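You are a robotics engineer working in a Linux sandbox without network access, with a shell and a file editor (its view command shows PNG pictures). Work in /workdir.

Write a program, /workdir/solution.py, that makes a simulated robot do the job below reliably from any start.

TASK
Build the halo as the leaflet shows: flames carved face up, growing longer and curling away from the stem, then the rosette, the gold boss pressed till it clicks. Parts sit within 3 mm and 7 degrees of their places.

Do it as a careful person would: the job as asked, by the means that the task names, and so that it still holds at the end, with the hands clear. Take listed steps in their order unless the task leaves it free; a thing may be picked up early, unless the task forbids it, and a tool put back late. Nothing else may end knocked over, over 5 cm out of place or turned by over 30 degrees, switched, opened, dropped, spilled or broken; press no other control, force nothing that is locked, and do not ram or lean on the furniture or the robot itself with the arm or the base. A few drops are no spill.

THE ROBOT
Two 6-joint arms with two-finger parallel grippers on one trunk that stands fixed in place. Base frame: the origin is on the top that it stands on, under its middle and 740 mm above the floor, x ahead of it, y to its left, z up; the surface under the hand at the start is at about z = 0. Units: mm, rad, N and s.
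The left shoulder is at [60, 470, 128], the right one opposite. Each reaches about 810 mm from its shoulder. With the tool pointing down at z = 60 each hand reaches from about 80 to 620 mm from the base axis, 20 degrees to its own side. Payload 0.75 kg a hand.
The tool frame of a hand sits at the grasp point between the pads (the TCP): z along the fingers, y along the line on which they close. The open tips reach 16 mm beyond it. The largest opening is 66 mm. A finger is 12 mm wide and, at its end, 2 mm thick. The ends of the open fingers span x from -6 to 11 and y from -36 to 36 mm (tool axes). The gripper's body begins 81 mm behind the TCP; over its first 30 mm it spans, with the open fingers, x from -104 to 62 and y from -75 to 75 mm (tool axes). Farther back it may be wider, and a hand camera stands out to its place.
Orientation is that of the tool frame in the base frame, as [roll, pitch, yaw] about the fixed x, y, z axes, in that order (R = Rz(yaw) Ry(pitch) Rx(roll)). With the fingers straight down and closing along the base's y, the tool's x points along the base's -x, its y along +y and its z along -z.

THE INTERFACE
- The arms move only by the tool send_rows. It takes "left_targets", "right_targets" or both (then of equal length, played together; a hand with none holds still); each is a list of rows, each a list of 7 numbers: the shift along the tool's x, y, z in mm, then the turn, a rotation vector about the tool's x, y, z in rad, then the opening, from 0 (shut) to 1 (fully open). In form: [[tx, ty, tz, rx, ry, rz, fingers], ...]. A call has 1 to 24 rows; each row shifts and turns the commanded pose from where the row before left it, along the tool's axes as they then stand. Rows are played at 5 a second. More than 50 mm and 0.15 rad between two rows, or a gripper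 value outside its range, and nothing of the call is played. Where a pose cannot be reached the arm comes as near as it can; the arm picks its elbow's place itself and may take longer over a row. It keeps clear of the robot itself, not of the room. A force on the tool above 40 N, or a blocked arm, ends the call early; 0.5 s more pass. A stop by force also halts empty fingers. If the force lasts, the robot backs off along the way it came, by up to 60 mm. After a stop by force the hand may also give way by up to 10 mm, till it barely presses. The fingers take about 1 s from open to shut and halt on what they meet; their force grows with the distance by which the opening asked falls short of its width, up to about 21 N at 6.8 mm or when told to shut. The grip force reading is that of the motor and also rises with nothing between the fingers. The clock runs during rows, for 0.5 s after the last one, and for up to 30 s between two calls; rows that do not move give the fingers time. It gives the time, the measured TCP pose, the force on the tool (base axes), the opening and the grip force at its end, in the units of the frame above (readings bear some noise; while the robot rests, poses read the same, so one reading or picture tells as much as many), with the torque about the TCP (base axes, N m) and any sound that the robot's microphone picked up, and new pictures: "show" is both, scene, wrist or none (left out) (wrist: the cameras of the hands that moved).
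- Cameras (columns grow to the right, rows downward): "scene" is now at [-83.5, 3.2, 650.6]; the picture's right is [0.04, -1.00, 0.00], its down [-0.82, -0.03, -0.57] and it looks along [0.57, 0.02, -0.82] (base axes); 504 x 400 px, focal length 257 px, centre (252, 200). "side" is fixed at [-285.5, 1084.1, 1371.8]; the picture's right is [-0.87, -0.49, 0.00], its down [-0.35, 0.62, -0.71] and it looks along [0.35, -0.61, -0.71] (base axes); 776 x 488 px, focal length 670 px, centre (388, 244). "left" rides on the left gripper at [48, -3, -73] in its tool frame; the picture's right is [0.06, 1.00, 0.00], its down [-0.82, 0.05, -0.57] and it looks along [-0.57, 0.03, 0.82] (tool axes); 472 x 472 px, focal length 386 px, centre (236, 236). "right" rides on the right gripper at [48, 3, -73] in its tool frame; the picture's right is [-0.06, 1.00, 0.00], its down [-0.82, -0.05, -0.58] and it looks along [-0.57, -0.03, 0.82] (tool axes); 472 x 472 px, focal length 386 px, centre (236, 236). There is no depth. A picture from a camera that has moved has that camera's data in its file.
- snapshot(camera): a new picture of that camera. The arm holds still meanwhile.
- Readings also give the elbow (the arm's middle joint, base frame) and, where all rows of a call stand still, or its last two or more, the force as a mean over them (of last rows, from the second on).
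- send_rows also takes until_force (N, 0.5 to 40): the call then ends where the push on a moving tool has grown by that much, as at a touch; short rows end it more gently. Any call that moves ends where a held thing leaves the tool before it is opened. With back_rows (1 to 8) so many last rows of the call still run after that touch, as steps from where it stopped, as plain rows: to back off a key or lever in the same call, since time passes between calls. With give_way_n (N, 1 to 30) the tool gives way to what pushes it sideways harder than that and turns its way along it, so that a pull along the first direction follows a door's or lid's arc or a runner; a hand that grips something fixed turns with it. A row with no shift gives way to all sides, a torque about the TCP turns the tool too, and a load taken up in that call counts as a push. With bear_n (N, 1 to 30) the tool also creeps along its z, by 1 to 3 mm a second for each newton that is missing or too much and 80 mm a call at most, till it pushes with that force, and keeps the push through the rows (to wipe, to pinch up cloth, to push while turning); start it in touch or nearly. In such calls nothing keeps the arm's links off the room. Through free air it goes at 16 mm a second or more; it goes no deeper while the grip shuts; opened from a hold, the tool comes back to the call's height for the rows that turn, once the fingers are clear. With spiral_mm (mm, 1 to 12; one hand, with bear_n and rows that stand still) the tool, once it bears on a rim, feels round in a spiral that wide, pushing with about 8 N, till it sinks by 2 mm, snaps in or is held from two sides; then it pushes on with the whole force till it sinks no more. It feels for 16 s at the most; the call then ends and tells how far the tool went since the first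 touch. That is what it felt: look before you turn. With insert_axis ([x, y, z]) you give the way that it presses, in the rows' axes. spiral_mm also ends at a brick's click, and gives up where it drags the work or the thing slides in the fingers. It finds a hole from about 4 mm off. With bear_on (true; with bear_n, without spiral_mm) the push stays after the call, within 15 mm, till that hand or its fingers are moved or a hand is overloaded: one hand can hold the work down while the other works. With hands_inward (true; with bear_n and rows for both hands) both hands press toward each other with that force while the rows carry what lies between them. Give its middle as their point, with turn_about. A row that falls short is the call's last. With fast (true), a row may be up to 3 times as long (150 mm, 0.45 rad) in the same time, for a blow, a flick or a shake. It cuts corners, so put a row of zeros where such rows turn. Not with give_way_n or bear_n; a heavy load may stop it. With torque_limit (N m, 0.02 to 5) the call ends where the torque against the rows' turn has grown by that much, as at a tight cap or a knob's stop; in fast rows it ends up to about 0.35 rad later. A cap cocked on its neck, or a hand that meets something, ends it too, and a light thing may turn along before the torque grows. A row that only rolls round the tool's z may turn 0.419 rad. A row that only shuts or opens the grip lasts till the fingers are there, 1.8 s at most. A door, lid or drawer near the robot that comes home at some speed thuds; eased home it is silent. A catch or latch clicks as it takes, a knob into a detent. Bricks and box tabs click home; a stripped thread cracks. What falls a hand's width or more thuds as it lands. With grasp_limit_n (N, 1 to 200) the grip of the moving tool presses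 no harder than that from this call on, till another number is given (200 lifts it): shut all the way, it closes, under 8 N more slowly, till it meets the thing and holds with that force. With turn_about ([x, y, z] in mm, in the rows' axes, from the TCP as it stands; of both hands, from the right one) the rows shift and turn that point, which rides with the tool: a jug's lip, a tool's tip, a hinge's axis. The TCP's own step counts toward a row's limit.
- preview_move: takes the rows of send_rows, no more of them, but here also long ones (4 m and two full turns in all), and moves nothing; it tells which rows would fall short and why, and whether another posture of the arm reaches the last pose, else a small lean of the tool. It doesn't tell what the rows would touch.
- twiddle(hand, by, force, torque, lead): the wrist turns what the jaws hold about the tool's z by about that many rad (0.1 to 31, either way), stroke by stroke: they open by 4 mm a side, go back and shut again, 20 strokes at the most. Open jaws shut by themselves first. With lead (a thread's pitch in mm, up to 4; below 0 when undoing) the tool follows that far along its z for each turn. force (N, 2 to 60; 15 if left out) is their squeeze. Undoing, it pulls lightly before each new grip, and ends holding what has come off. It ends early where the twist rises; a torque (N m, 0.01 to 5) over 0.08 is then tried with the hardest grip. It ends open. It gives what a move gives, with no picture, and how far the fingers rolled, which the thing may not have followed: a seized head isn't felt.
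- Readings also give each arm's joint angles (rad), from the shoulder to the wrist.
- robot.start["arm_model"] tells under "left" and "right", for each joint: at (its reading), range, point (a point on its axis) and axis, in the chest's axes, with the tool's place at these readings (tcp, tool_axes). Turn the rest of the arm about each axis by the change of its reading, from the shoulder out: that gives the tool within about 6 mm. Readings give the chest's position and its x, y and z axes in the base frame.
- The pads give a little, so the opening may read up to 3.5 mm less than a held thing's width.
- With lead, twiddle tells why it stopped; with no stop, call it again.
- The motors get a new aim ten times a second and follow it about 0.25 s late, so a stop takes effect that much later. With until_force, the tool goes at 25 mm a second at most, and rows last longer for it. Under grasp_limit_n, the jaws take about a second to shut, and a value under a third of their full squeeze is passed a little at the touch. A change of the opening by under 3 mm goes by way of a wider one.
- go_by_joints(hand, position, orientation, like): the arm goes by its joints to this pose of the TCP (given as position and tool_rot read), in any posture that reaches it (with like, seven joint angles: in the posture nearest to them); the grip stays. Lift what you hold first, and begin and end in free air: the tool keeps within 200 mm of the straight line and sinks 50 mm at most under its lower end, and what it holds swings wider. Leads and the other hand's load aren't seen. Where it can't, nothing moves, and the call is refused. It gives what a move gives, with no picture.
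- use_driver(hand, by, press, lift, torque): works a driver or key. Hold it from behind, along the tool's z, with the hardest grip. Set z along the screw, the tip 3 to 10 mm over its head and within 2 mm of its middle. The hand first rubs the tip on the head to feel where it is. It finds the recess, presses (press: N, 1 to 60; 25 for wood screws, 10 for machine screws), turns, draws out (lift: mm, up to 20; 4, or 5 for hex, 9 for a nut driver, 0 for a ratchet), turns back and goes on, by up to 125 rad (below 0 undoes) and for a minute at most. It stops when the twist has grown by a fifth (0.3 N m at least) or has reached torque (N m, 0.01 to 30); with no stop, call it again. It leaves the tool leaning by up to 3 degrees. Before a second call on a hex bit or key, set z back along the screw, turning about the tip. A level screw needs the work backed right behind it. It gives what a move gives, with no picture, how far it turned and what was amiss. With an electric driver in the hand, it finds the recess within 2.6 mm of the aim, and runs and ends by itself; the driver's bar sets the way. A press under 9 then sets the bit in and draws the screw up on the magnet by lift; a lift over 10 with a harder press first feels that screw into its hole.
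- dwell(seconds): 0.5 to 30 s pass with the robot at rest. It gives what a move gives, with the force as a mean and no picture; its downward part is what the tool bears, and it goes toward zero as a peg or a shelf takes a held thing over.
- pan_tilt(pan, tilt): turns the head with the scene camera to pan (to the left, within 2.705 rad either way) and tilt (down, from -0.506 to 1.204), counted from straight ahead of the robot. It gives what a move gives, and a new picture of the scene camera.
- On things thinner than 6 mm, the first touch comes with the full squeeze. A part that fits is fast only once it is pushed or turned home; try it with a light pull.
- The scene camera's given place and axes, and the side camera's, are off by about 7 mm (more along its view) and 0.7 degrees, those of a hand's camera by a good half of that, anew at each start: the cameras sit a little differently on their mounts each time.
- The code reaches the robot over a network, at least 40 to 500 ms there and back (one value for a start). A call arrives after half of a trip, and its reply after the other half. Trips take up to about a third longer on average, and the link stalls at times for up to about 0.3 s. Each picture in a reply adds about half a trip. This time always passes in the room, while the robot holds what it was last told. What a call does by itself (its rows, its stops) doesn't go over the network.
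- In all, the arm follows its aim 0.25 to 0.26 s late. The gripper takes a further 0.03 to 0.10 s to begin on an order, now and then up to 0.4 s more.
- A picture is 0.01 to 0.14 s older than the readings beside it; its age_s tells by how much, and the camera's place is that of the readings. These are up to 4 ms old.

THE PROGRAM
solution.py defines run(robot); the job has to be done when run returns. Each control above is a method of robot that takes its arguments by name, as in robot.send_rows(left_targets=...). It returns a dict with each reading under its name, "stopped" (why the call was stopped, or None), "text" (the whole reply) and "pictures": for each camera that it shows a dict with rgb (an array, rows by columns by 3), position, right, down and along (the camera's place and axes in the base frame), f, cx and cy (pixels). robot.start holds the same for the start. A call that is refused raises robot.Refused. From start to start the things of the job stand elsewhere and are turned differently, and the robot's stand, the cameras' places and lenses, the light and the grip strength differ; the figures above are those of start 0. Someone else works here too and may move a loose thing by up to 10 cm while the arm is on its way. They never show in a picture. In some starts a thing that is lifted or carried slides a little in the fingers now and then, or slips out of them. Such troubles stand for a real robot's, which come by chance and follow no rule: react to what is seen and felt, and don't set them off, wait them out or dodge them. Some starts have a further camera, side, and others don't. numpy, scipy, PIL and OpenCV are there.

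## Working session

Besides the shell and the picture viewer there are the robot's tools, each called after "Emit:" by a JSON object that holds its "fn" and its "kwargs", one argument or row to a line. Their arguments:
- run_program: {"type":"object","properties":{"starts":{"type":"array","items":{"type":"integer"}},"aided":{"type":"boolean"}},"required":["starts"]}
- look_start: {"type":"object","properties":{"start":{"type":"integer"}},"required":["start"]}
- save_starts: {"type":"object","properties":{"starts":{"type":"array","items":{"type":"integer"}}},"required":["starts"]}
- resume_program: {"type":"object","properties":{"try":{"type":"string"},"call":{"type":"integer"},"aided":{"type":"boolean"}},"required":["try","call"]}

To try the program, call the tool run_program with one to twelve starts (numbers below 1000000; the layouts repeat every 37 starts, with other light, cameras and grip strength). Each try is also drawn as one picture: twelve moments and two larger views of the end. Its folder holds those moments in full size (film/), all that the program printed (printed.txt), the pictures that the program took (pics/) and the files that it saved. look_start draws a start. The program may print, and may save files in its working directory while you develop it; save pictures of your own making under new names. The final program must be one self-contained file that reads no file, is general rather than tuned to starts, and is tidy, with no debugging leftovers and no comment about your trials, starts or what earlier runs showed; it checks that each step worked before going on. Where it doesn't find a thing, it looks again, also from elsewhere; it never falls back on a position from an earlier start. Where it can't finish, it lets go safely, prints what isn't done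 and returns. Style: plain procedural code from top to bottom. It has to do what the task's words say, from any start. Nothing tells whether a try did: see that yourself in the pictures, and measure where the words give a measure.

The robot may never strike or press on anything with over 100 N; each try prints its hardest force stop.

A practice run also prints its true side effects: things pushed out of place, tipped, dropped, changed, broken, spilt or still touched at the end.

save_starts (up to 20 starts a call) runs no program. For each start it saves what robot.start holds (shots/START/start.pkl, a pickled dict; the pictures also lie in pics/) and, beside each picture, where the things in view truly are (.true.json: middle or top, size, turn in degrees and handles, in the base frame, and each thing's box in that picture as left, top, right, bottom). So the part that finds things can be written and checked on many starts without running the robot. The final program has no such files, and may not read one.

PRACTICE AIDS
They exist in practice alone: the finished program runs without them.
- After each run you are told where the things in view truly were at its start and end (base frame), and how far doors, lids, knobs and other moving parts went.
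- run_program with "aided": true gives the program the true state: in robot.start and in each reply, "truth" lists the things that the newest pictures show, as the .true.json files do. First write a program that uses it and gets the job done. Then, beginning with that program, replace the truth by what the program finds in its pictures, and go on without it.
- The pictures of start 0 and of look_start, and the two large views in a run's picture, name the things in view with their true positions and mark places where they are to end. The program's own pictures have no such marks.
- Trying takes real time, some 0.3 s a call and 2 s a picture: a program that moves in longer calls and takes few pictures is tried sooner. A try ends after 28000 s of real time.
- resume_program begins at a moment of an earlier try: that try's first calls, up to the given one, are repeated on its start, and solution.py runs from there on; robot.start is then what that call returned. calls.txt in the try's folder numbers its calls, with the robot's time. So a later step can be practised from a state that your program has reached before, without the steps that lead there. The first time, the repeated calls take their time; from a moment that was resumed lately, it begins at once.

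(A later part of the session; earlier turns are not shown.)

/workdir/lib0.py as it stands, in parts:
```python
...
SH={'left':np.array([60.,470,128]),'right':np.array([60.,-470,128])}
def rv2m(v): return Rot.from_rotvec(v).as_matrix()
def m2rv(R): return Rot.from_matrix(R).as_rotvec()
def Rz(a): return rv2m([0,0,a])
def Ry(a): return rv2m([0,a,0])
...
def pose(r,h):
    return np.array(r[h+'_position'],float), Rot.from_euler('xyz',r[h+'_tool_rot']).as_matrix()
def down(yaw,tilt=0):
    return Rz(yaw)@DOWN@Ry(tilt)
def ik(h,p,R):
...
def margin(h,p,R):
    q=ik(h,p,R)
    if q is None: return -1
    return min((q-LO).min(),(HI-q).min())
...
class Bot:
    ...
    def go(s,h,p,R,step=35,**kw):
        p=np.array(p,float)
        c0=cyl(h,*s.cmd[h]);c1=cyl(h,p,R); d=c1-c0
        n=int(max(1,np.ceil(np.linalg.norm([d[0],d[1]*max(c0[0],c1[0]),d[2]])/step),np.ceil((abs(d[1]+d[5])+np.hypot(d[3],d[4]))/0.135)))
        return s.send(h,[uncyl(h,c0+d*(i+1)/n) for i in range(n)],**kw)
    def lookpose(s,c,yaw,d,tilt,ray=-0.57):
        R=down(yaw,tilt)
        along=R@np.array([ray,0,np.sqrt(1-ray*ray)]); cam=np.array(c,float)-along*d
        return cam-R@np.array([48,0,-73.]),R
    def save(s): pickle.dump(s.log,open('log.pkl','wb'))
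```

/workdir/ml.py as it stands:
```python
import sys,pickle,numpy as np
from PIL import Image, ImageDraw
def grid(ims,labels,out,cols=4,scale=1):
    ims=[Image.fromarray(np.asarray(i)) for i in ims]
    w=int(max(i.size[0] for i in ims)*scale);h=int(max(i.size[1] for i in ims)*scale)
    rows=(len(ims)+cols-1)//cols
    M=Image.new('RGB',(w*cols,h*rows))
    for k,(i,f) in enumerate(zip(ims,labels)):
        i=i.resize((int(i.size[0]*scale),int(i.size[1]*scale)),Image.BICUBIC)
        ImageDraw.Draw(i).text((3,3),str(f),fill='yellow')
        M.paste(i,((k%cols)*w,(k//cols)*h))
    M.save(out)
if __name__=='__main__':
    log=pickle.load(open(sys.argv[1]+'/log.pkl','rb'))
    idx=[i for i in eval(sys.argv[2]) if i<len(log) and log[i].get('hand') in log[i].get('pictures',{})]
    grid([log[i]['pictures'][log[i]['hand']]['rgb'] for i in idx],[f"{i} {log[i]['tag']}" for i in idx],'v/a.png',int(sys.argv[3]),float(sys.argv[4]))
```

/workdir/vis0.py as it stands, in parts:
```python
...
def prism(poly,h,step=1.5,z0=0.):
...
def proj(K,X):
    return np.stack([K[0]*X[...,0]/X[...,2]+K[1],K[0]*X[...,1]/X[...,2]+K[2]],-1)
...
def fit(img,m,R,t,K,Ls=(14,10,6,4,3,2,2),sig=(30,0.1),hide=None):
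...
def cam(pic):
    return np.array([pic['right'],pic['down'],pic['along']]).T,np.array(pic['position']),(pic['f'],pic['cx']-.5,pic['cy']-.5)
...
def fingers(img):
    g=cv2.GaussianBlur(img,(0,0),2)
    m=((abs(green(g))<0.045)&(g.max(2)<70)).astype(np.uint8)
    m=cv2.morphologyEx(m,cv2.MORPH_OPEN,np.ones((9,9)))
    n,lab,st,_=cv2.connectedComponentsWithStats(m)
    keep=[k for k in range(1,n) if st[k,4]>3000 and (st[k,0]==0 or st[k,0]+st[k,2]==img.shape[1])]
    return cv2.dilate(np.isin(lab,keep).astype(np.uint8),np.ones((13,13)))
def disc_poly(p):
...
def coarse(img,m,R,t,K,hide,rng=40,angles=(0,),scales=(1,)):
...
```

View /workdir/v/a.png

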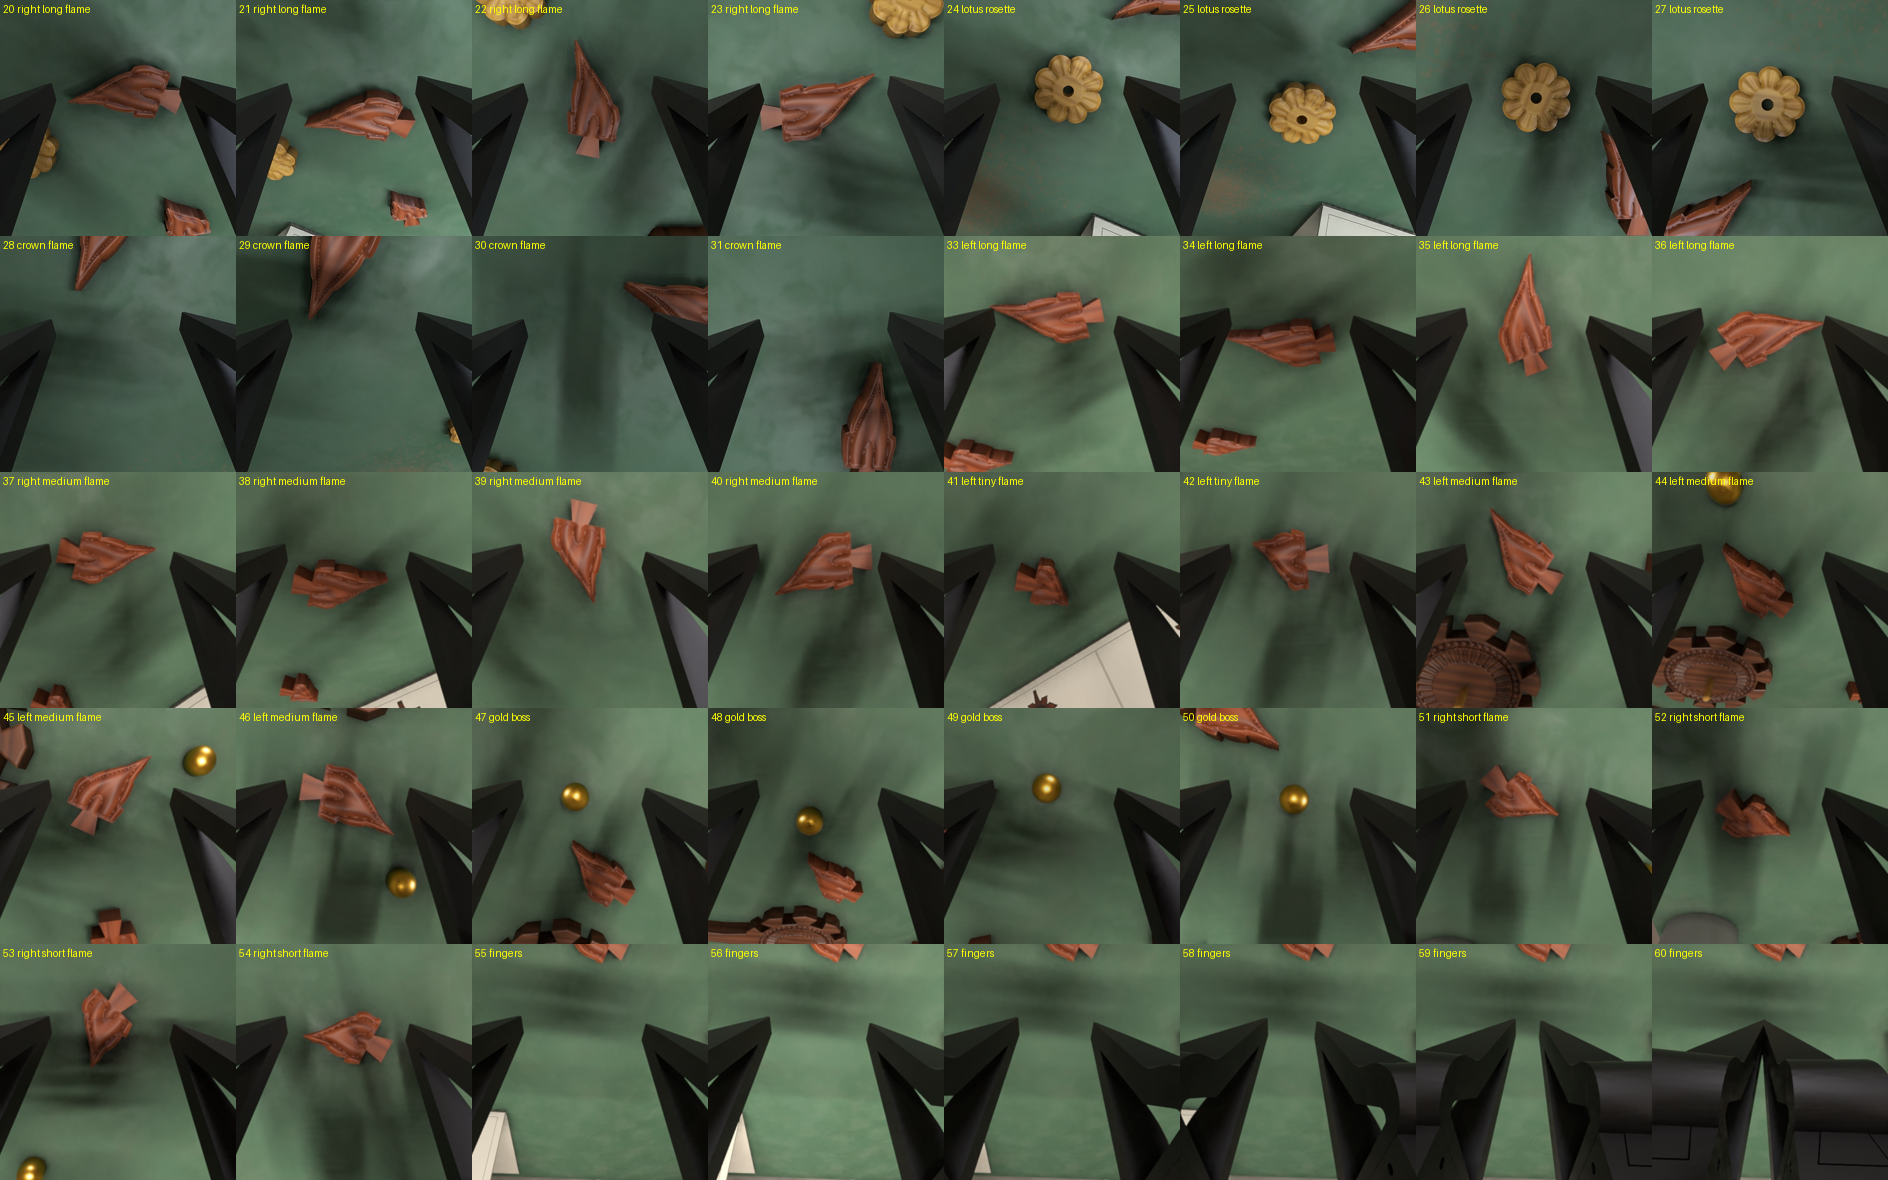

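```bash
cd /workdir; cat > t2.py <<'E'
from lib0 import *
import sys
log=pickle.load(open(sys.argv[1]+'/log.pkl','rb'))
prev={}
for i,r in enumerate(log[:int(sys.argv[2])]):
    h=r['hand']; q=np.array(r[h+'_joint angles'])[[0,1,3,4,5,6]]*([1]*6 if h=='right' else [-1,1,1,-1,1,-1])
    qc=ik(h,*r['cmd'])
    print(i,h[0],np.round((q-qc)*1000).astype(int),np.sign(np.round(qc-prev.get(h,qc),3)).astype(int),q); prev[h]=qc
E
python3 t2.py runs/004_start30 28
cat > exp2.py <<'E'
def run(robot):
    b=Bot(robot)
    known={}
    def T(n):
        for t in b.last.get('truth',[]): known[t['name']]=t
        return known[n]
    d=T('halo disc'); a=np.radians(d['yaw'])
    c=np.array(d['centre'][:2])+26*np.array([-np.sin(a),np.cos(a)])
    def shots(h,name,specs,c=None):
        for yaw,dist,tilt,ray in specs:
            cc=c if c is not None else T(name)['centre']
            az=np.arctan2(cc[1]-SH[h][1],cc[0]-SH[h][0])
            p,R=b.lookpose([cc[0],cc[1],12],az+yaw,dist,tilt,ray)
            if margin(h,p,R)<0.06 or p[2]<45 or np.hypot(*(p-120*R[:,2])[:2])<150:
                print('skip',name,yaw,dist,tilt);continue
            b.go(h,p,R,show='wrist',tag=name,still=4)
    DS=[(0,230,0.3,-0.4),(0,190,-0.2,-0.57),(1,200,-.2,-.57),(1.6,190,0.3,-0.4),(2.4,200,-0.2,-0.57),(2.8,200,0.4,-0.45),(1.6,200,0,-0.5),(0.5,160,0.1,-0.5),(-0.7,180,0.2,-0.5),(-1.6,170,0.3,-0.4),(-2.4,200,0,-0.5),(-2.8,200,0.45,-0.4),(-1.6,200,-0.2,-0.57),(0,170,0.2,-0.45)]
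    shots('right','disc',DS,c)
    p,R=b.cmd['right']
    for ax in range(3):
        for s in [1]*6+[-1]*12+[1]*6:
            p=p+np.eye(3)[ax]*s*(1.5 if ax==2 else 0.8)
            b.go('right',p,R,show='wrist',tag='step%d'%ax,still=1)
    S=[(0,220,0.3,-0.45),(0,135,0.3,-0.45),(0.0,150,-0.25,-0.57),(1.5,150,-0.2,-0.57),(1.5,135,0.45,-0.45),(2.8,135,0.55,-0.5),(2.8,150,-0.1,-0.57),(-1.5,150,-0.2,-0.57)]
    for n in ['crown flame','left short flame','right tiny flame','right long flame','lotus rosette']:
        shots('right',n,S)
    b.go('right',[330,-430,230],down(0))
    b.go('left',[330,250,230],down(-.6))
    shots('left','disc',DS,c)
    for n in ['left long flame','right medium flame','left tiny flame','gold boss']:
        shots('left',n,S)
    shots('left','gold boss',[(0,200,-0.65,-0.57),(0,170,-0.55,-0.57)])
    b.save()
E
cat lib0.py exp2.py > solution.py
```

```text
0 r [ 3  3  4 -7 -1 -2] [0 0 0 0 0 0] [ 1.17  0.61  0.83 -0.01  2.01 -0.  ]
1 r [  3   5 -17  -7   8  -2] [ 0  1  1  0 -1  0] [ 1.17  0.64  0.99 -0.01  1.81 -0.  ]
2 r [  4  26 -12  -9   7   2] [ 0 -1  1  0 -1  0] [ 1.17  0.31  1.52 -0.01  1.33  0.  ]
3 r [ 0  1  5 -6 -1  7] [ 1  1 -1 -1  1 -1] [ 1.28  0.47  1.2  -0.27  1.62 -1.07]
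4 r [  1  29 -11  -4   6   6] [ 1 -1  1 -1 -1 -1] [ 1.43  0.46  1.3  -0.49  1.53 -1.28]
5 r [  4  24  -8 -10   7   4] [-1 -1  1  1 -1 -1] [ 1.35  0.2   1.74 -0.44  0.99 -2.01]
6 r [  5  22  -9 -16   9  18] [-1 -1  1  1 -1 -1] [ 1.27  0.12  1.9  -0.44  0.63 -2.4 ]
7 r [  1  -1  -6 -10   8   4] [ 0  1  1 -1 -1  1] [ 1.27  0.2   1.99 -0.59  0.46 -2.23]
8 r [  4  19  12 -13  -4   6] [-1 -1 -1  1  1 -1] [ 1.27  0.05  1.74 -0.24  0.98 -2.61]
9 r [ 1  3  1 -8  1 -3] [-1  1 -1  1  1  1] [1.05 0.47 1.19 0.26 1.62 1.08]
10 r [  4  31 -16 -12   9   1] [-1 -1  1  1 -1  1] [1.03 0.46 1.42 0.29 1.34 1.38]
11 r [  2  21  -8 -11   5   0] [-1 -1  1  1 -1  1] [0.98 0.19 1.74 0.42 0.98 2.02]
12 r [-1 -1 -8 -3 -1  5] [ 1  1  1 -1  1 -1] [ 1.07  0.18  1.91 -0.    1.34  0.01]
13 r [  3  16 -11  -9   9   7] [ 0 -1  1  0 -1  0] [ 1.08 -0.1   2.27 -0.01  0.99  0.01]
14 r [-1 -2  6 -8  0 10] [ 1  1 -1 -1  1 -1] [ 1.37  0.1   2.1  -0.47  1.16 -0.96]
15 r [  4  11  -7 -24   6  25] [-1 -1  1 -1 -1 -1] [ 1.26 -0.23  2.53 -0.68  0.44 -2.05]
16 r [ 3  0  2 -7  1 -2] [-1  1 -1  1  1  1] [ 0.79  0.69  1.08 -0.01  1.67 -0.  ]
17 r [ 3 21 -9 -2  9  0] [ 0 -1  1  0 -1  0] [ 0.79  0.38  1.63 -0.    1.16  0.  ]
18 r [ 1  2 -1 -1  8  4] [ 1  1 -1 -1  1 -1] [ 0.98  0.55  1.39 -0.45  1.36 -1.17]
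19 r [  3  21 -11  -5  12   6] [-1 -1  1 -1 -1 -1] [ 0.89  0.24  1.96 -0.49  0.51 -2.32]
20 r [ 5 -2  2 -2  0  3] [-1  1 -1  1  1  1] [ 0.67  0.28  1.78 -0.    1.39  0.  ]
21 r [ 5 13 -7 -2  3  3] [ 0 -1  1  0 -1  0] [ 0.67  0.    2.15 -0.    1.    0.  ]
22 r [-1 -4  7 -1 -1  6] [ 1  1 -1 -1  1 -1] [ 0.93  0.19  1.98 -0.46  1.18 -1.01]
23 r [  6  13 -11  -6  13  12] [-1 -1  1 -1 -1 -1] [ 0.82 -0.12  2.42 -0.65  0.44 -2.1 ]
24 r [ 3 -1  3  2 -1  0] [-1  1 -1  1  1  1] [0.45 0.46 1.48 0.   1.5  0.  ]
25 r [ 3 15 -7  2  5 -2] [ 0 -1  1  0 -1  0] [ 0.45  0.18  1.91  0.    1.06 -0.  ]
26 r [ 1 -3  6  0 -3  8] [ 1  1 -1 -1  1 -1] [ 0.67  0.36  1.71 -0.45  1.24 -1.08]
27 r [ 4 15 -8  3  6  6] [-1 -1  1 -1 -1 -1] [ 0.57  0.06  2.2  -0.57  0.45 -2.2 ]
```

Emit:
{"fn": "run_program", "kwargs": {
  "starts": [24],
  "aided": true
}}

```text
start 24: the program ran to its end; ended at 451 s after 175 calls; force stops 0; side effects: none; picture: runs/005_start24/film.png
truly, at the start (base frame, mm): halo disc middle [230.0, -18.0, 19.0], turned -52.0 degrees; crown flame middle [264.0, -248.0, 8.0], turned -145.0 degrees; left long flame middle [179.0, 311.0, 8.0], turned -88.0 degrees; right long flame middle [434.0, -301.0, 8.0], turned -78.0 degrees; left medium flame middle [370.0, 272.0, 8.0], turned -138.0 degrees; right medium flame middle [183.0, 173.0, 8.0], turned -24.0 degrees; left short flame middle [338.0, -360.0, 8.0], turned 126.0 degrees; right short flame middle [278.0, 296.0, 8.0], turned -149.0 degrees; left tiny flame middle [401.0, 91.0, 8.0], turned 60.0 degrees; right tiny flame middle [453.0, -149.0, 8.0], turned 11.0 degrees; lotus rosette middle [432.0, -51.0, 7.0], turned 134.0 degrees; gold boss middle [302.0, 144.0, 9.0], turned -9.0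 degrees; lantern roof middle [365.0, 545.0, 32.0], turned -90.0 degrees; bud finial middle [240.0, 450.0, 21.0], turned -90.0 degrees; battery candle middle [240.0, 650.0, 31.0], turned -90.0 degrees; lantern leaflet middle [618.0, 790.0, 133.0], turned -90.0 degrees
truly, at the end (base frame, mm): halo disc middle [230.0, -18.0, 19.0], turned -52.0 degrees; crown flame middle [264.0, -248.0, 8.0], turned -145.0 degrees; left long flame middle [179.0, 311.0, 8.0], turned -88.0 degrees; right long flame middle [434.0, -301.0, 8.0], turned -78.0 degrees; left medium flame middle [370.0, 272.0, 8.0], turned -138.0 degrees; right medium flame middle [183.0, 173.0, 8.0], turned -24.0 degrees; left short flame middle [338.0, -360.0, 8.0], turned 126.0 degrees; right short flame middle [278.0, 296.0, 8.0], turned -149.0 degrees; left tiny flame middle [401.0, 91.0, 8.0], turned 60.0 degrees; right tiny flame middle [453.0, -149.0, 8.0], turned 11.0 degrees; lotus rosette middle [432.0, -51.0, 7.0], turned 134.0 degrees; gold boss middle [302.0, 144.0, 9.0], turned -9.0 degrees; halo leaflet middle [603.0, 73.0, 133.0], turned -90.0 degrees; bud finial middle [240.0, 450.0, 21.0], turned -90.0 degrees; lantern roof middle [365.0, 545.0, 32.0], turned -90.0 degrees
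me left [164.3 218.1  51.4] err [-0.3  0.  -3.4] [ 0.68  0.31 -0.09] [2.7, -7.5, -2.2] 66.0 363.9
145 right medium flame left [138.7 158.2  53.8] err [ 0.7  3.9 -2.6] [ 0.33 -0.01 -0.06] [0.0, 8.5, 0.0] 66.0 368.2
146 right medium flame left [191.7 175.9  60.4] err [-2.1  2.8 -2.3] [0.34 0.05 0.11] [-5.4, 6.4, -0.3] 66.0 370.7
147 right medium flame left [182.7 179.3  59.6] err [ 1.2  0.5 -4. ] [0.5  0.3  0.11] [5.4, -6.4, -2.4] 66.0 375.3
148 right medium flame left [185.2 130.7  58.3] err [ 0.1  4.7 -2.8] [ 0.29 -0.08  0.15] [-3.1, 9.3, -0.8] 66.0 377.8
149 right medium flame left [224.8 193.9  53.8] err [-0.8  0.  -5.3] [0.48 0.37 0.31] [3.1, -5.4, -2.6] 66.0 386.8
150 left tiny flame left [392.8 100.1 145. ] err [-0.2  1.  -3.8] [ 0.33  0.41 -0.17] [-15.0, 16.0, -4.8] 66.0 391.8
151 left tiny flame left [402.3  89.6  61.2] err [ 0.9  0.8 -0. ] [-0.14 -0.01 -0.06] [2.5, -2.3, 3.4] 66.0 393.9
152 left tiny flame left [368.4 127.3  51.4] err [ -0.5   1.4 -11.4] [0.85 1.19 0.13] [8.5, -8.6, -2.6] 66.0 396.4
153 left tiny flame left [364.1  62.3  53.8] err [-0.8  3.  -3.4] [0.19 0.36 0.  ] [-4.9, 8.5, -0.7] 66.0 400.7
154 left tiny flame left [408.3  96.7  60.4] err [-1.2  2.7 -4.2] [0.43 0.34 0.41] [-11.1, 8.9, 0.3] 66.0 403.2
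155 left tiny flame left [398.6  96.9  59.6] err [ -0.4   2.  -12. ] [ 0.91  0.94 -0.33] [9.0, -7.5, -3.5] 66.0 407.7
156 left tiny flame left [417.1  51.9  58.3] err [-0.9  2.4 -4.6] [0.39 0.26 0.11] [-13.9, 16.8, -2.2] 66.0 410.2
157 left tiny flame left [433.4 124.6  53.8] err [ -1.9   1.9 -14.8] [1.11 1.16 0.34] [12.8, -10.4, -2.4] 66.0 419.2
158 gold boss left [294.7 153.8 145. ] err [  1.8  -1.2 -10.1] [0.78 0.69 0.24] [8.4, -10.5, -0.1] 66.0 423.5
159 gold boss left [303.1 142.5  61.2] err [0.7 1.1 0.7] [-0.1   0.04  0.35] [1.8, -1.5, 3.6] 66.0 425.7
160 gold boss left [272.9 183.2  51.4] err [-0.9  1.2 -5.1] [0.79 0.48 0.23] [5.9, -8.5, -1.6] 66.0 428.2
161 gold boss left [262.6 118.9  53.8] err [-0.7  2.4 -3. ] [0.39 0.18 0.25] [-3.5, 8.5, -0.3] 66.0 432.5
162 gold boss left [309.8 149.   60.4] err [-2.4  2.3 -2.3] [0.32 0.14 0.51] [-7.2, 6.0, 0.1] 66.0 435.0
163 gold boss left [300.1 150.1  59.6] err [-0.   0.9 -6.9] [0.86 0.71 0.08] [7.1, -6.8, -3.1] 66.0 439.6
164 gold boss left [314.4 103.5  58.3] err [-1.   3.7 -3.1] [0.43 0.16 0.11] [-6.6, 9.4, -1.8] 66.0 442.1
165 gold boss left [337.5 174.4  53.8] err [-0.1  0.7 -9.4] [1.   0.79 0.3 ] [8.7, -7.9, -2.5] 66.0 451.2
skip gold boss 0 200 -0.65
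skip gold boss 0 170 -0.55
```

```bash
cd /workdir; cat > t3.py <<'E'
from vis0 import *
log=pickle.load(open('runs/005_start24/log.pkl','rb'))
p=pickle.load(open('disc.pkl','rb')); m=prism(disc_poly(p),p[14])
a=np.radians(-52+90); Rw=Rz(a); tw=np.array([230+26*np.cos(a),-18+26*np.sin(a),0])
out=[]
for i,r in enumerate(log):
    if r['tag'][:4] not in('disc','step'): continue
    h=r['hand'];pic=r['pictures'][h];img=pic['rgb'].astype(np.float32);C,c,K=cam(pic)
    R=C.T@Rw;t=C.T@(tw-c);hide=fingers(img)
    if r['tag']=='disc': _,R1,t1=coarse(img,m,R,t,K,hide,angles=np.radians([-6,-3,0,3,6]),scales=(.96,1,1.04))
    else: R1,t1=f['R'],f['t']
    f=fit(img,m,R1,t1,K,Ls=(12,10,8,6,4,3,2,2),hide=hide)
    Ct=Rw@f['R'].T; ct=tw-Ct@f['t']
    q=np.array(r[h+'_joint angles'])[[0,1,3,4,5,6]]*([1]*6 if h=='right' else [-1,1,1,-1,1,-1])
    tcp=ct+Ct@C.T@(np.array(r[h+'_position'])-c)
    out.append(dict(i=i,h=h,tag=r['tag'],q=q,qc=ik(h,*r['cmd']),Ct=Ct,ct=ct,C=C,c=c,f=f,pose=pose(r,h),cmd=r['cmd'],K=K,tcp=tcp))
    if r['tag']=='disc': print(i,h[0],ct-c,np.degrees(m2rv(Ct@C.T)),q,'%.2f'%np.median(abs(f['r'][f['w']>0])),(f['w']>0).sum()); ref=out[-1]
    elif i%1==0: print(i,r['cmd'][0]-ref['cmd'][0],'read',c-ref['c'],'true',tcp-ref['tcp'],np.degrees(m2rv(Ct@ref['Ct'].T)),np.round((q-out[-1]['qc'])*1000).astype(int))
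pickle.dump(out,open('fits24.pkl','wb'))
E
time python3 t3.py
```

```text
0 r [ 7.98 -4.05  3.01] [ 0.01  3.13 -1.76] [ 1.18  0.21  1.82 -0.02  0.93  0.01] 0.13 416
1 r [ 6.1  -1.51  1.56] [ 0.73  3.18 -1.18] [ 0.95  0.38  1.53  0.19  1.18 -1.3 ] 0.16 366
2 r [ 6.96 -2.78 -1.71] [-0.73  3.1  -1.56] [ 1.31  0.57  1.16 -0.31  1.47 -1.44] 0.14 455
3 r [ 5.85 -5.5  -1.53] [-0.35  2.6  -1.86] [ 1.25  0.33  1.57 -0.21  0.92 -2.64] 0.17 529
4 r [ 5.23 -2.51 -0.05] [ 0.15  3.14 -0.95] [ 1.09  0.57  1.13 -0.02  1.45 -1.7 ] 0.19 484
5 r [ 8.24 -3.27  1.99] [ 0.02  3.34 -1.38] [ 1.18  0.57  1.25 -0.06  1.42 -0.5 ] 0.19 371
6 r [ 9.57 -6.34  5.91] [ 0.39  3.41 -0.93] [1.17 0.61 1.12 0.11 1.58 0.67] 0.18 425
7 r [ 8.65 -6.7   6.77] [ 0.61  3.4  -0.81] [1.06 0.61 1.18 0.29 1.42 1.42] 0.18 421
8 r [ 5.36 -8.62  4.16] [ 0.29  3.04 -0.63] [ 1.25  0.74  0.84 -0.01  1.57  2.46] 0.17 442
9 r [ 5.39 -5.96  1.77] [ 0.53  2.81 -1.39] [1.1  0.25 1.69 0.23 0.83 2.58] 0.18 441
10 r [ 7.47 -8.23  4.63] [-0.33  2.95 -1.41] [ 1.42  0.65  1.1  -0.2   1.47  1.86] 0.12 422
11 r [ 9.68 -4.43  3.78] [ 0.11  3.44 -1.04] [ 1.19  0.69  1.   -0.02  1.66  0.01] 0.15 392
12 [0.8 0.  0. ] read [ 0.2 -0.1 -0.1] true [0.21 0.04 0.05] [0.02 0.07 0.1 ] [  6   8   1 -16  -1   4]
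13 [1.6 0.  0. ] read [ 1.4 -0.3 -0.3] true [ 1.42 -0.88  0.3 ] [0.03 0.1  0.07] [  4   7   3 -15  -2   5]
14 [2.4 0.  0. ] read [ 1.5 -0.3 -0.4] true [ 1.36 -0.82  0.39] [0.03 0.09 0.06] [  5   5   6 -15  -3   6]
15 [3.2 0.  0. ] read [ 1.6 -0.2 -0.3] true [ 1.46 -0.59  0.35] [0.04 0.09 0.05] [  6   4   7 -15  -5   6]
16 [4. 0. 0.] read [ 2.5 -0.1 -0.1] true [2.82 0.06 0.11] [0.04 0.14 0.07] [  6   5   5 -15  -4   5]
17 [4.8 0.  0. ] read [ 3.5 -0.6 -0.2] true [ 3.83 -0.32  0.48] [-0.    0.17  0.05] [  6   4   6 -14  -3   5]
18 [4. 0. 0.] read [ 3.5 -0.6 -0.1] true [ 3.83 -0.29  0.58] [-0.02  0.16  0.04] [  5   6   3 -15  -2   4]
19 [3.2 0.  0. ] read [ 3.6 -0.5  0. ] true [ 3.84 -0.21  0.61] [0.   0.13 0.03] [  3   7   1 -15   0   3]
20 [2.4 0.  0. ] read [ 3.6 -0.4  0. ] true [ 3.95 -0.14  0.64] [0.01 0.17 0.04] [  2   8  -2 -15   2   1]
21 [1.6 0.  0. ] read [ 3.6 -0.4 -0.1] true [3.94 0.03 0.56] [0.01 0.18 0.03] [  1  10  -5 -15   3   1]
22 [0.8 0.  0. ] read [ 3.1 -0.1 -0.2] true [3.49 0.13 0.44] [ 0.    0.13 -0.02] [  0  11  -7 -16   4   1]
23 [0. 0. 0.] read [ 2.8 -0.2 -0.9] true [ 3.19 -0.05 -0.32] [-0.02  0.17 -0.01] [ -1  12  -7 -16   2   0]
24 [-0.8  0.   0. ] read [ 2.7 -0.2 -1.1] true [ 2.94 -0.11 -0.51] [-0.01  0.19 -0.03] [ -3  14  -9 -16   3  -1]
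25 [-1.6  0.   0. ] read [ 1.3  0.  -2. ] true [ 1.59 -0.05 -1.51] [-0.15  0.2   0.02] [ -2  15  -8 -17   2  -1]
26 [-2.4  0.   0. ] read [ 1.1 -0.1 -2.4] true [ 1.29 -0.31 -1.95] [-0.17  0.18 -0.02] [ -1  16  -9 -17   3  -2]
27 [-3.2  0.   0. ] read [-0.4 -0.1 -3.7] true [ 0.11 -0.45 -3.78] [-0.32  0.27  0.03] [ -1  18  -5 -17   1  -1]
28 [-4.  0.  0.] read [-0.5 -0.2 -3.7] true [ 0.   -0.41 -3.96] [-0.33  0.27  0.03] [ -2  19  -7 -17   2  -2]
29 [-4.8  0.   0. ] read [-1.9 -0.3 -5.2] true [-1.85 -0.88 -4.99] [-0.53  0.29  0.02] [ -1  20  -3 -16   1  -1]
30 [-4.  0.  0.] read [-1.9 -0.3 -5.2] true [-2.07 -0.86 -4.84] [-0.55  0.26  0.04] [  1  19  -1 -15   0   0]
31 [-3.2  0.   0. ] read [-2.  -0.3 -5.1] true [-1.93 -0.88 -4.89] [-0.53  0.31  0.04] [  2  18   2 -15  -1   1]
32 [-2.4  0.   0. ] read [-2.  -0.3 -5. ] true [-1.93 -0.87 -4.82] [-0.52  0.31  0.03] [  4  16   4 -15  -2   3]
33 [-1.6  0.   0. ] read [-2.  -0.3 -4.9] true [-1.94 -0.79 -4.7 ] [-0.54  0.29  0.03] [  5  15   6 -15  -3   4]
34 [-0.8  0.   0. ] read [-1.6  0.  -3.6] true [-1.48 -0.06 -3.32] [-0.42  0.31  0.07] [  6  14   3 -14  -2   6]
35 [0. 0. 0.] read [-1.3  0.2 -3. ] true [-0.76 -0.56 -2.98] [-0.3   0.28  0.09] [  6  12   4 -14  -2   5]
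36 [-0.   0.8  0. ] read [-1.3  0.2 -2.9] true [-0.68 -0.26 -2.91] [-0.3   0.27  0.1 ] [  5   9   8 -14  -5   4]
37 [0.  1.6 0. ] read [-0.9  0.8 -1.5] true [-0.23  0.61 -0.98] [-0.11  0.15  0.11] [  5   6   9 -14  -6   4]
38 [0.  2.4 0. ] read [-0.4  1.7 -0.7] true [ 0.05  1.74 -0.25] [0.03 0.13 0.1 ] [  4   4   6 -14  -4   3]
39 [0.  3.2 0. ] read [ 0.   2.5 -0.9] true [ 0.33  2.64 -0.67] [0.   0.16 0.1 ] [  3   6   5 -14  -6   3]
40 [0. 4. 0.] read [ 0.   2.5 -0.8] true [ 0.36  2.68 -0.56] [-0.01  0.18  0.11] [  3   3  11 -15  -7   2]
41 [0.  4.8 0. ] read [ 0.5  3.5 -0.1] true [0.52 3.33 0.15] [0.06 0.12 0.11] [  2   3   9 -15  -5   2]
42 [0. 4. 0.] read [0.5 3.6 0. ] true [0.54 3.56 0.09] [0.06 0.12 0.11] [  3   7   2 -15  -3   2]
43 [0.  3.2 0. ] read [ 0.5  3.6 -0.1] true [0.54 3.55 0.12] [0.11 0.11 0.1 ] [  3  10  -6 -14   0   3]
44 [0.  2.4 0. ] read [ 0.5  3.7 -0.3] true [ 0.61  3.52 -0.12] [0.17 0.14 0.1 ] [  4  13 -10 -14   3   3]
45 [0.  1.6 0. ] read [ 0.   2.9 -2.7] true [ 0.45  2.45 -2.16] [-0.08  0.26  0.09] [  5  17  -7 -14   1   4]
46 [-0.   0.8  0. ] read [ 0.   1.9 -5.1] true [-0.35  1.41 -4.97] [-0.42  0.36  0.08] [  5  20  -4 -14  -1   4]
47 [0. 0. 0.] read [-0.1  1.7 -5.3] true [-0.42  1.05 -5.3 ] [-0.44  0.38  0.1 ] [  6  23  -9 -14   2   3]
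48 [ 0.  -0.8  0. ] read [-0.4  0.9 -6.9] true [-0.47 -0.54 -7.11] [-0.74  0.49  0.1 ] [  5  27  -6 -14   2   4]
49 [-0.  -1.6  0. ] read [-0.4  0.7 -6.7] true [-0.48 -0.79 -6.81] [-0.82  0.54  0.12] [  6  30 -14 -14   7   4]
50 [-0.  -2.4  0. ] read [-0.4  0.5 -6.8] true [-0.46 -0.97 -7.01] [-0.86  0.59  0.14] [  6  33 -17 -14  10   5]
51 [ 0.  -3.2  0. ] read [-0.6 -0.9 -9.3] true [-1.45 -2.31 -9.17] [-1.19  0.71  0.16] [  7  35 -12 -14   8   4]
52 [-0. -4.  0.] read [ -0.5  -1.6 -10. ] true [-0.81 -3.41 -9.83] [-1.29  0.77  0.15] [  6  38 -13 -13  10   3]
53 [ 0.  -4.8  0. ] read [  0.   -2.5 -10. ] true [ -0.84  -4.26 -10.51] [-1.37  0.82  0.15] [  6  39 -14 -13  10   3]
54 [-0. -4.  0.] read [ 0.1 -2.6 -9.8] true [ -0.87  -4.34 -10.31] [-1.35  0.83  0.13] [  6  35  -8 -13   8   3]
55 [ 0.  -3.2  0. ] read [ 0.1 -2.6 -9.5] true [-0.58 -4.25 -9.78] [-1.32  0.81  0.14] [  5  32  -2 -14   5   2]
56 [-0.  -2.4  0. ] read [ 0.3 -2.1 -8.2] true [-0.32 -3.37 -8.25] [-1.11  0.73  0.13] [  4  28  -3 -14   5   2]
57 [-0.  -1.6  0. ] read [ 0.4 -2.  -7.9] true [-0.29 -3.32 -7.87] [-1.05  0.69  0.14] [  4  25   2 -14   2   1]
58 [ 0.  -0.8  0. ] read [ 0.7 -1.1 -5.8] true [ 0.33 -2.44 -5.76] [-0.83  0.58  0.14] [  3  22   1 -14   2   1]
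59 [0. 0. 0.] read [ 1.1 -0.2 -3.5] true [ 0.89 -0.87 -3.26] [-0.52  0.47  0.16] [  3  18  -3 -14   4   0]
60 [0.  0.  1.5] read [ 1.  -0.1 -2.6] true [ 0.88 -1.2  -2.9 ] [-0.59  0.46  0.17] [  3  19  -1 -14   2   0]
61 [0. 0. 3.] read [ 1.  -0.4 -2.4] true [ 0.7  -1.37 -2.41] [-0.7   0.53  0.17] [  3  20   3 -14   2   0]
62 [0.  0.  4.5] read [ 0.9 -0.6 -2. ] true [ 0.17 -1.87 -2.15] [-0.76  0.51  0.17] [  3  21   4 -14  -2   0]
63 [0. 0. 6.] read [ 0.9 -0.2  0.4] true [ 0.59 -1.61  0.57] [-0.77  0.53  0.2 ] [  3  19  -1 -14   3   0]
64 [0.  0.  7.5] read [1.1 0.  2.3] true [ 0.54 -1.1   2.33] [-0.74  0.56  0.21] [  3  20  -2 -14   3   0]
65 [0. 0. 9.] read [1.2 0.  4.6] true [ 0.78 -0.87  4.28] [-0.81  0.6   0.23] [  3  21  -5 -14   8   0]
66 [0.  0.  7.5] read [1.3 0.1 4.7] true [ 0.72 -0.64  4.54] [-0.77  0.55  0.25] [  3  20 -11 -14  10   0]
67 [0. 0. 6.] read [1.2 0.4 4.5] true [ 1.16 -0.33  4.5 ] [-0.65  0.52  0.24] [  3  19 -13 -14  13   0]
68 [0.  0.  4.5] read [1.7 1.1 3.8] true [1.13 0.56 4.37] [-0.3   0.36  0.22] [  3  19 -17 -14  12   0]
69 [0. 0. 3.] read [1.6 1.2 3.7] true [1.46 1.02 3.77] [-0.18  0.29  0.21] [  3  18 -20 -14  14   0]
70 [0.  0.  1.5] read [1.3 1.2 1.9] true [1.81 0.52 2.08] [-0.19  0.3   0.21] [  3  17 -19 -14  13   0]
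71 [0. 0. 0.] read [ 1.6  0.8 -0.6] true [ 0.99  0.84 -0.11] [-0.15  0.25  0.18] [  3  16 -14 -14   9   0]
72 [ 0.   0.  -1.5] read [ 1.   0.7 -2.4] true [ 1.64  0.36 -2.14] [-0.22  0.28  0.18] [  3  16 -12 -14   8   0]
73 [ 0.  0. -3.] read [ 1.   0.8 -2.6] true [ 1.66  0.26 -2.33] [-0.2   0.3   0.19] [  3  15 -14 -14  11   0]
74 [ 0.   0.  -4.5] read [ 1.3  0.8 -3.7] true [ 1.66  1.22 -3.09] [-0.02  0.19  0.16] [  3  16 -16 -14  10   0]
75 [ 0.  0. -6.] read [ 1.3  0.7 -5.4] true [ 1.31  0.49 -5.1 ] [-0.05  0.23  0.15] [  3  15 -12 -14   8   0]
76 [ 0.   0.  -7.5] read [ 1.5  0.7 -5.9] true [ 1.44  1.05 -5.39] [0.03 0.18 0.14] [  3  14 -16 -14  10   0]
77 [ 0.  0. -9.] read [ 1.3  0.5 -7.9] true [ 1.21  0.69 -7.22] [0.06 0.17 0.13] [  3  13 -12 -14   9   0]
78 [ 0.   0.  -7.5] read [ 1.3  0.5 -8. ] true [ 1.17  0.72 -7.35] [-0.    0.17  0.15] [  3  14  -9 -14   5   0]
79 [ 0.  0. -6.] read [ 1.3  0.4 -7.9] true [ 0.9   0.38 -7.42] [-0.08  0.22  0.14] [  3  15  -5 -14   1   0]
80 [ 0.   0.  -4.5] read [ 0.9 -0.4 -7.3] true [ 0.42 -1.07 -7.2 ] [-0.5   0.4   0.15] [  3  16  -2 -14   4   0]
81 [ 0.  0. -3.] read [ 1.   0.1 -5. ] true [ 0.79 -0.58 -4.67] [-0.45  0.41  0.18] [  3  17  -7 -16   7   0]
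82 [ 0.   0.  -1.5] read [ 1.   0.1 -4.8] true [ 0.55 -0.74 -4.56] [-0.49  0.4   0.16] [  3  18  -5 -16   4   0]
83 [0. 0. 0.] read [ 1.1  0.1 -4.5] true [ 0.17 -1.17 -4.2 ] [-0.61  0.45  0.18] [  3  18  -2 -16   4   0]
123 l [-0.89  3.85  2.15] [-1.3   5.36  5.2 ] [-1.19  0.21  1.81  0.02  0.92 -0.01] 0.12 353
124 l [11.62  1.98 10.17] [-2.13  5.51  3.44] [-1.07  0.58  1.14 -0.28  1.47 -1.44] 0.24 443
125 l [17.08  7.63  3.87] [-1.97  5.28  4.4 ] [-1.12  0.34  1.55 -0.17  0.92 -2.65] 0.16 544
126 l [9.41 1.81 6.39] [-1.16  5.24  3.66] [-1.29  0.59  1.1   0.02  1.46 -1.71] 0.17 367
127 l [2.62 1.93 5.97] [-1.22  5.19  4.12] [-1.19  0.59  1.22 -0.03  1.44 -0.51] 0.16 369
128 l [ 1.88 10.12 -0.56] [-0.93  5.23  3.9 ] [-1.21  0.63  1.09  0.14  1.59  0.67] 0.18 486
129 l [ 6.49 15.81 -4.48] [-0.71  4.87  4.49] [-1.31  0.63  1.16  0.32  1.43  1.42] 0.17 404
130 l [ 9.97 12.59 -1.55] [-1.38  4.8   2.95] [-1.12  0.76  0.81  0.02  1.59  2.46] 0.22 461
131 l [16.32 14.91 -3.19] [-1.45  5.04  5.15] [-1.27  0.27  1.67  0.27  0.84  2.58] 0.15 428
132 l [ 4.04 12.17  0.13] [-1.84  4.73  3.53] [-0.96  0.67  1.06 -0.17  1.48  1.86] 0.18 409
133 l [2.3  5.96 3.95] [-1.15  5.36  3.52] [-1.19  0.71  0.97  0.02  1.68  0.01] 0.15 390
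real	0m27.625s
user	0m24.019s
sys	0m1.781s
```

```bash
cd /workdir; cat >> lib0.py <<'E'
def Rx(a): return rv2m([a,0,0])
def chain(h,q):
    A=Rz(q[0]); y=A[:,1]; s=SH[h]
    e=s+A@Ry(q[1]+0.1974)@[0,0,305.9]
    F=A@Ry(q[1]+q[2]); w=e+300*F[:,2]
    G=F@Rz(q[3]); R=G@Ry(q[4])@Rz(q[5]); p=w+199.7*R[:,2]
    return p,R,np.array([s,s,e,w,w,w]),np.array([[0,0,1],y,y,F[:,2],G[:,1],R[:,2]])
def joints(r,h): return np.array(r[h+'_joint angles'])[[0,1,3,4,5,6]]*([1]*6 if h=='right' else [-1,1,1,-1,1,-1])
E
cat > t4.py <<'E'
from lib0 import *
from scipy.optimize import least_squares
for run in ('004_start30','005_start24'):
  log=pickle.load(open(f'runs/{run}/log.pkl','rb'))
  for h in SH:
    E=[];Tq=[];Q=[]
    for r in log:
        if r['hand']!=h: continue
        q=joints(r,h); p,R,pt,ax=chain(h,q)
        tau=np.cross(ax,(p-pt)/1000)@r[h+'_wrist_force']+ax@r[h+'_torque']
        E.append(q-ik(h,*r['cmd']));Tq.append(tau);Q.append(q)
    E=np.array(E);Tq=np.array(Tq)
    print(run,h,'kp',np.array([np.polyfit(E[:,j],Tq[:,j],1)[0] for j in range(6)]),'corr',np.array([np.corrcoef(E[:,j],Tq[:,j])[0,1] for j in range(6)]),'\n  tau range',np.percentile(Tq,5,axis=0),np.percentile(Tq,95,axis=0))
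F=pickle.load(open('fits24.pkl','rb'))
def grav(h,q):
    p,R,pt,ax=chain(h,q); s,e,w=pt[0],pt[2],pt[3]
    ms=[((s+e)/2,0.8,1),((e+w)/2,0.8,2),(w+90*R[:,2],0.9,5)]
    return np.array([sum(ax[j]@np.cross((c-pt[j])/1000,[0,0,-9.8*m]) for c,m,k in ms if k>=j) for j in range(6)])
for h in SH:
  V=[f for f in F if f['h']==h and (f['tag']=='disc' or f['i']%6==0)]
  for name,use in (('offsets',0),('+flex',1),('+lash',2)):
    def res(x):
        o=[]
        for f in V:
            q=f['q']; p0,R0=f['pose']; 
            dq=x[:6]+(x[14:20]*grav(h,q) if use>0 else 0)+(x[20:26]*np.tanh((f['qc']-q+[0.003,0.012,-0.003,-0.01,0.003,0.002])/0.004) if use>1 else 0)
            pa,Ra,_,_=chain(h,q); pb,Rb,_,_=chain(h,q+dq); D=Rb@Ra.T
            c=pb+D@(f['c']-pa+R0@x[6:9]); C=D@R0@rv2m(x[9:12])@R0.T@f['C']
            tw=np.array([230+26*np.cos(.663),-18+26*np.sin(.663),0])
            o.append(np.r_[Rz(x[26])@(f['ct']-tw)+tw+[x[12],x[13],0]-c,np.degrees(m2rv(Rz(x[26])@f['Ct']@C.T))*3])
        return np.r_[np.ravel(o),x[:6]/0.05*.4,x[6:9]/3*.4,x[9:12]/.007*.4,x[12:14]*.8,x[14:20]/[.01,.01,.01,.05,.05,.01]*.4,x[20:26]/.01*.4,x[26]/.006*.4]
    s=least_squares(res,np.zeros(27),x_scale='jac'); r=s.fun[:6*len(V)].reshape(-1,6)
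    print(h,name,'rms',r.std(0)/[1,1,1,3,3,3],'\n   off',s.x[:6]*1000,'cam',s.x[6:9],np.degrees(s.x[9:12]),'flex',s.x[14:20]*1000,'lash',s.x[20:26]*1000)
E
python3 t4.py
```

```text
004_start30 left kp [ 72.58   2.11 385.4    2.15 -73.69   0.15] corr [ 0.5   0.05  0.83  0.11 -0.25  0.02] 
  tau range [-0.78 -0.24 -3.35 -0.18 -2.19 -0.05] [0.48 0.8  3.34 0.42 2.   0.11]
004_start30 right kp [  72.55   -1.5   320.49    5.08 -212.52    3.84] corr [ 0.32 -0.02  0.88  0.16 -0.65  0.68] 
  tau range [-0.91 -0.96 -3.73 -0.19 -2.55 -0.04] [0.81 1.5  3.75 0.4  2.34 0.1 ]
005_start24 left kp [  40.75   -9.81  234.56    2.68 -140.11    0.76] corr [ 0.32 -0.13  0.75  0.12 -0.41  0.15] 
  tau range [-0.87 -1.53 -3.55 -0.21 -2.71 -0.05] [0.65 1.88 4.21 0.46 3.38 0.05]
005_start24 right kp [ 56.79  -9.49 156.99   5.35 -99.33   2.02] corr [ 0.4  -0.08  0.53  0.14 -0.31  0.23] 
  tau range [-0.45 -1.53 -3.63 -0.18 -2.47 -0.05] [0.57 1.86 4.15 0.26 3.03 0.07]
left offsets rms [0.33 0.28 0.24 0.11 0.11 0.06] 
   off [ 41.58  -9.22   6.   -94.15  15.74 -25.68] cam [ 0.6  -3.16  1.11] [0.29 0.26 0.02] flex [0. 0. 0. 0. 0. 0.] lash [0. 0. 0. 0. 0. 0.]
left +flex rms [0.35 0.27 0.13 0.08 0.11 0.06] 
   off [ 41.68 -15.85   8.93 -94.14  15.39 -25.28] cam [ 0.53 -3.16  1.29] [0.28 0.23 0.02] flex [-0.    0.63 -0.21 -0.09 -5.86  0.  ] lash [0. 0. 0. 0. 0. 0.]
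left +lash rms [0.36 0.23 0.11 0.07 0.11 0.06] 
   off [ 40.35 -16.08  10.98 -90.5   15.45 -25.51] cam [ 0.46 -3.14  1.48] [0.29 0.22 0.02] flex [ 0.    0.56 -0.58 -1.91 -6.5  -0.  ] lash [ 2.21  0.45  0.47  3.62  0.5  -1.11]
right offsets rms [0.21 0.29 0.2  0.09 0.07 0.04] 
   off [-28.28  -2.77  -3.05  52.22  25.82  -6.57] cam [-1.73 -3.21 -0.29] [-0.22  0.12  0.03] flex [0. 0. 0. 0. 0. 0.] lash [0. 0. 0. 0. 0. 0.]
right +flex rms [0.21 0.28 0.16 0.1  0.05 0.05] 
   off [-28.24   3.19   4.57  52.29  25.51  -6.92] cam [-1.76 -3.2  -0.74] [-0.21  0.09  0.02] flex [ 0.   -0.53 -2.39 -7.1  -1.59  0.  ] lash [0. 0. 0. 0. 0. 0.]
right +lash rms [0.21 0.27 0.17 0.09 0.05 0.05] 
   off [-28.25   3.09   2.58  52.3   25.57  -6.93] cam [-1.75 -3.21 -0.73] [-0.21  0.09  0.02] flex [-0.   -0.52 -1.9  -7.04 -2.46  0.  ] lash [-0.09 -0.28 -0.36  0.06 -0.46  0.64]
```

```bash
cd /workdir; cat >> t4.py <<'E'
    if use==0: pickle.dump(s.x,open(f'cal24_{h}.pkl','wb'))
E
python3 t4.py >/dev/null
cat > fl_init.py <<'E'
from vis0 import *
from ml import grid
log=pickle.load(open('runs/005_start24/log.pkl','rb'))
CAL={h:pickle.load(open(f'cal24_{h}.pkl','rb')) for h in SH}
def tcam(r):
    h=r['hand'];x=CAL[h];C,c,K=cam(r['pictures'][h]);q=joints(r,h);p0,R0=pose(r,h)
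    pa,Ra,_,_=chain(h,q); pb,Rb,_,_=chain(h,q+x[:6]); D=Rb@Ra.T
    return D@R0@rv2m(x[9:12])@R0.T@C,pb+D@(c-pa+R0@x[6:9]),K
TR={}
for r in log:
    for t in r.get('truth',[]): TR[t['name']]=t
if __name__=='__main__':
  ims=[];lab=[]
  for n in ['crown flame','left long flame','right long flame','right medium flame','left short flame','left tiny flame','right tiny flame','lotus rosette']:
    t=TR[n];best=None
    for i,r in enumerate(log):
        if r['tag']!=n: continue
        C,c,K=tcam(r); d=np.hypot(*(c[:2]-t['centre'][:2]))+c[2]*.1
        if best is None or d<best[0]: best=(d,i)
    r=log[best[1]];C,c,K=tcam(r)
    xs=np.arange(-55,55,.25);X,Y=np.meshgrid(xs,-xs)
    W=np.stack([X,Y,X*0+15],-1)@Rz(np.radians(t['yaw'])).T+[*t['centre'][:2],0]
    u=proj(K,(W-c)@C).astype(np.float32)
    ims.append(cv2.remap(r['pictures'][r['hand']]['rgb'],u[...,0],u[...,1],cv2.INTER_CUBIC));lab.append(f'{n} {best[1]}')
  pickle.dump((ims,lab),open('orth.pkl','wb'))
  grid(ims,lab,'v/a.png',4,1)
E
python3 fl_init.py
```

```text
(no output)
```

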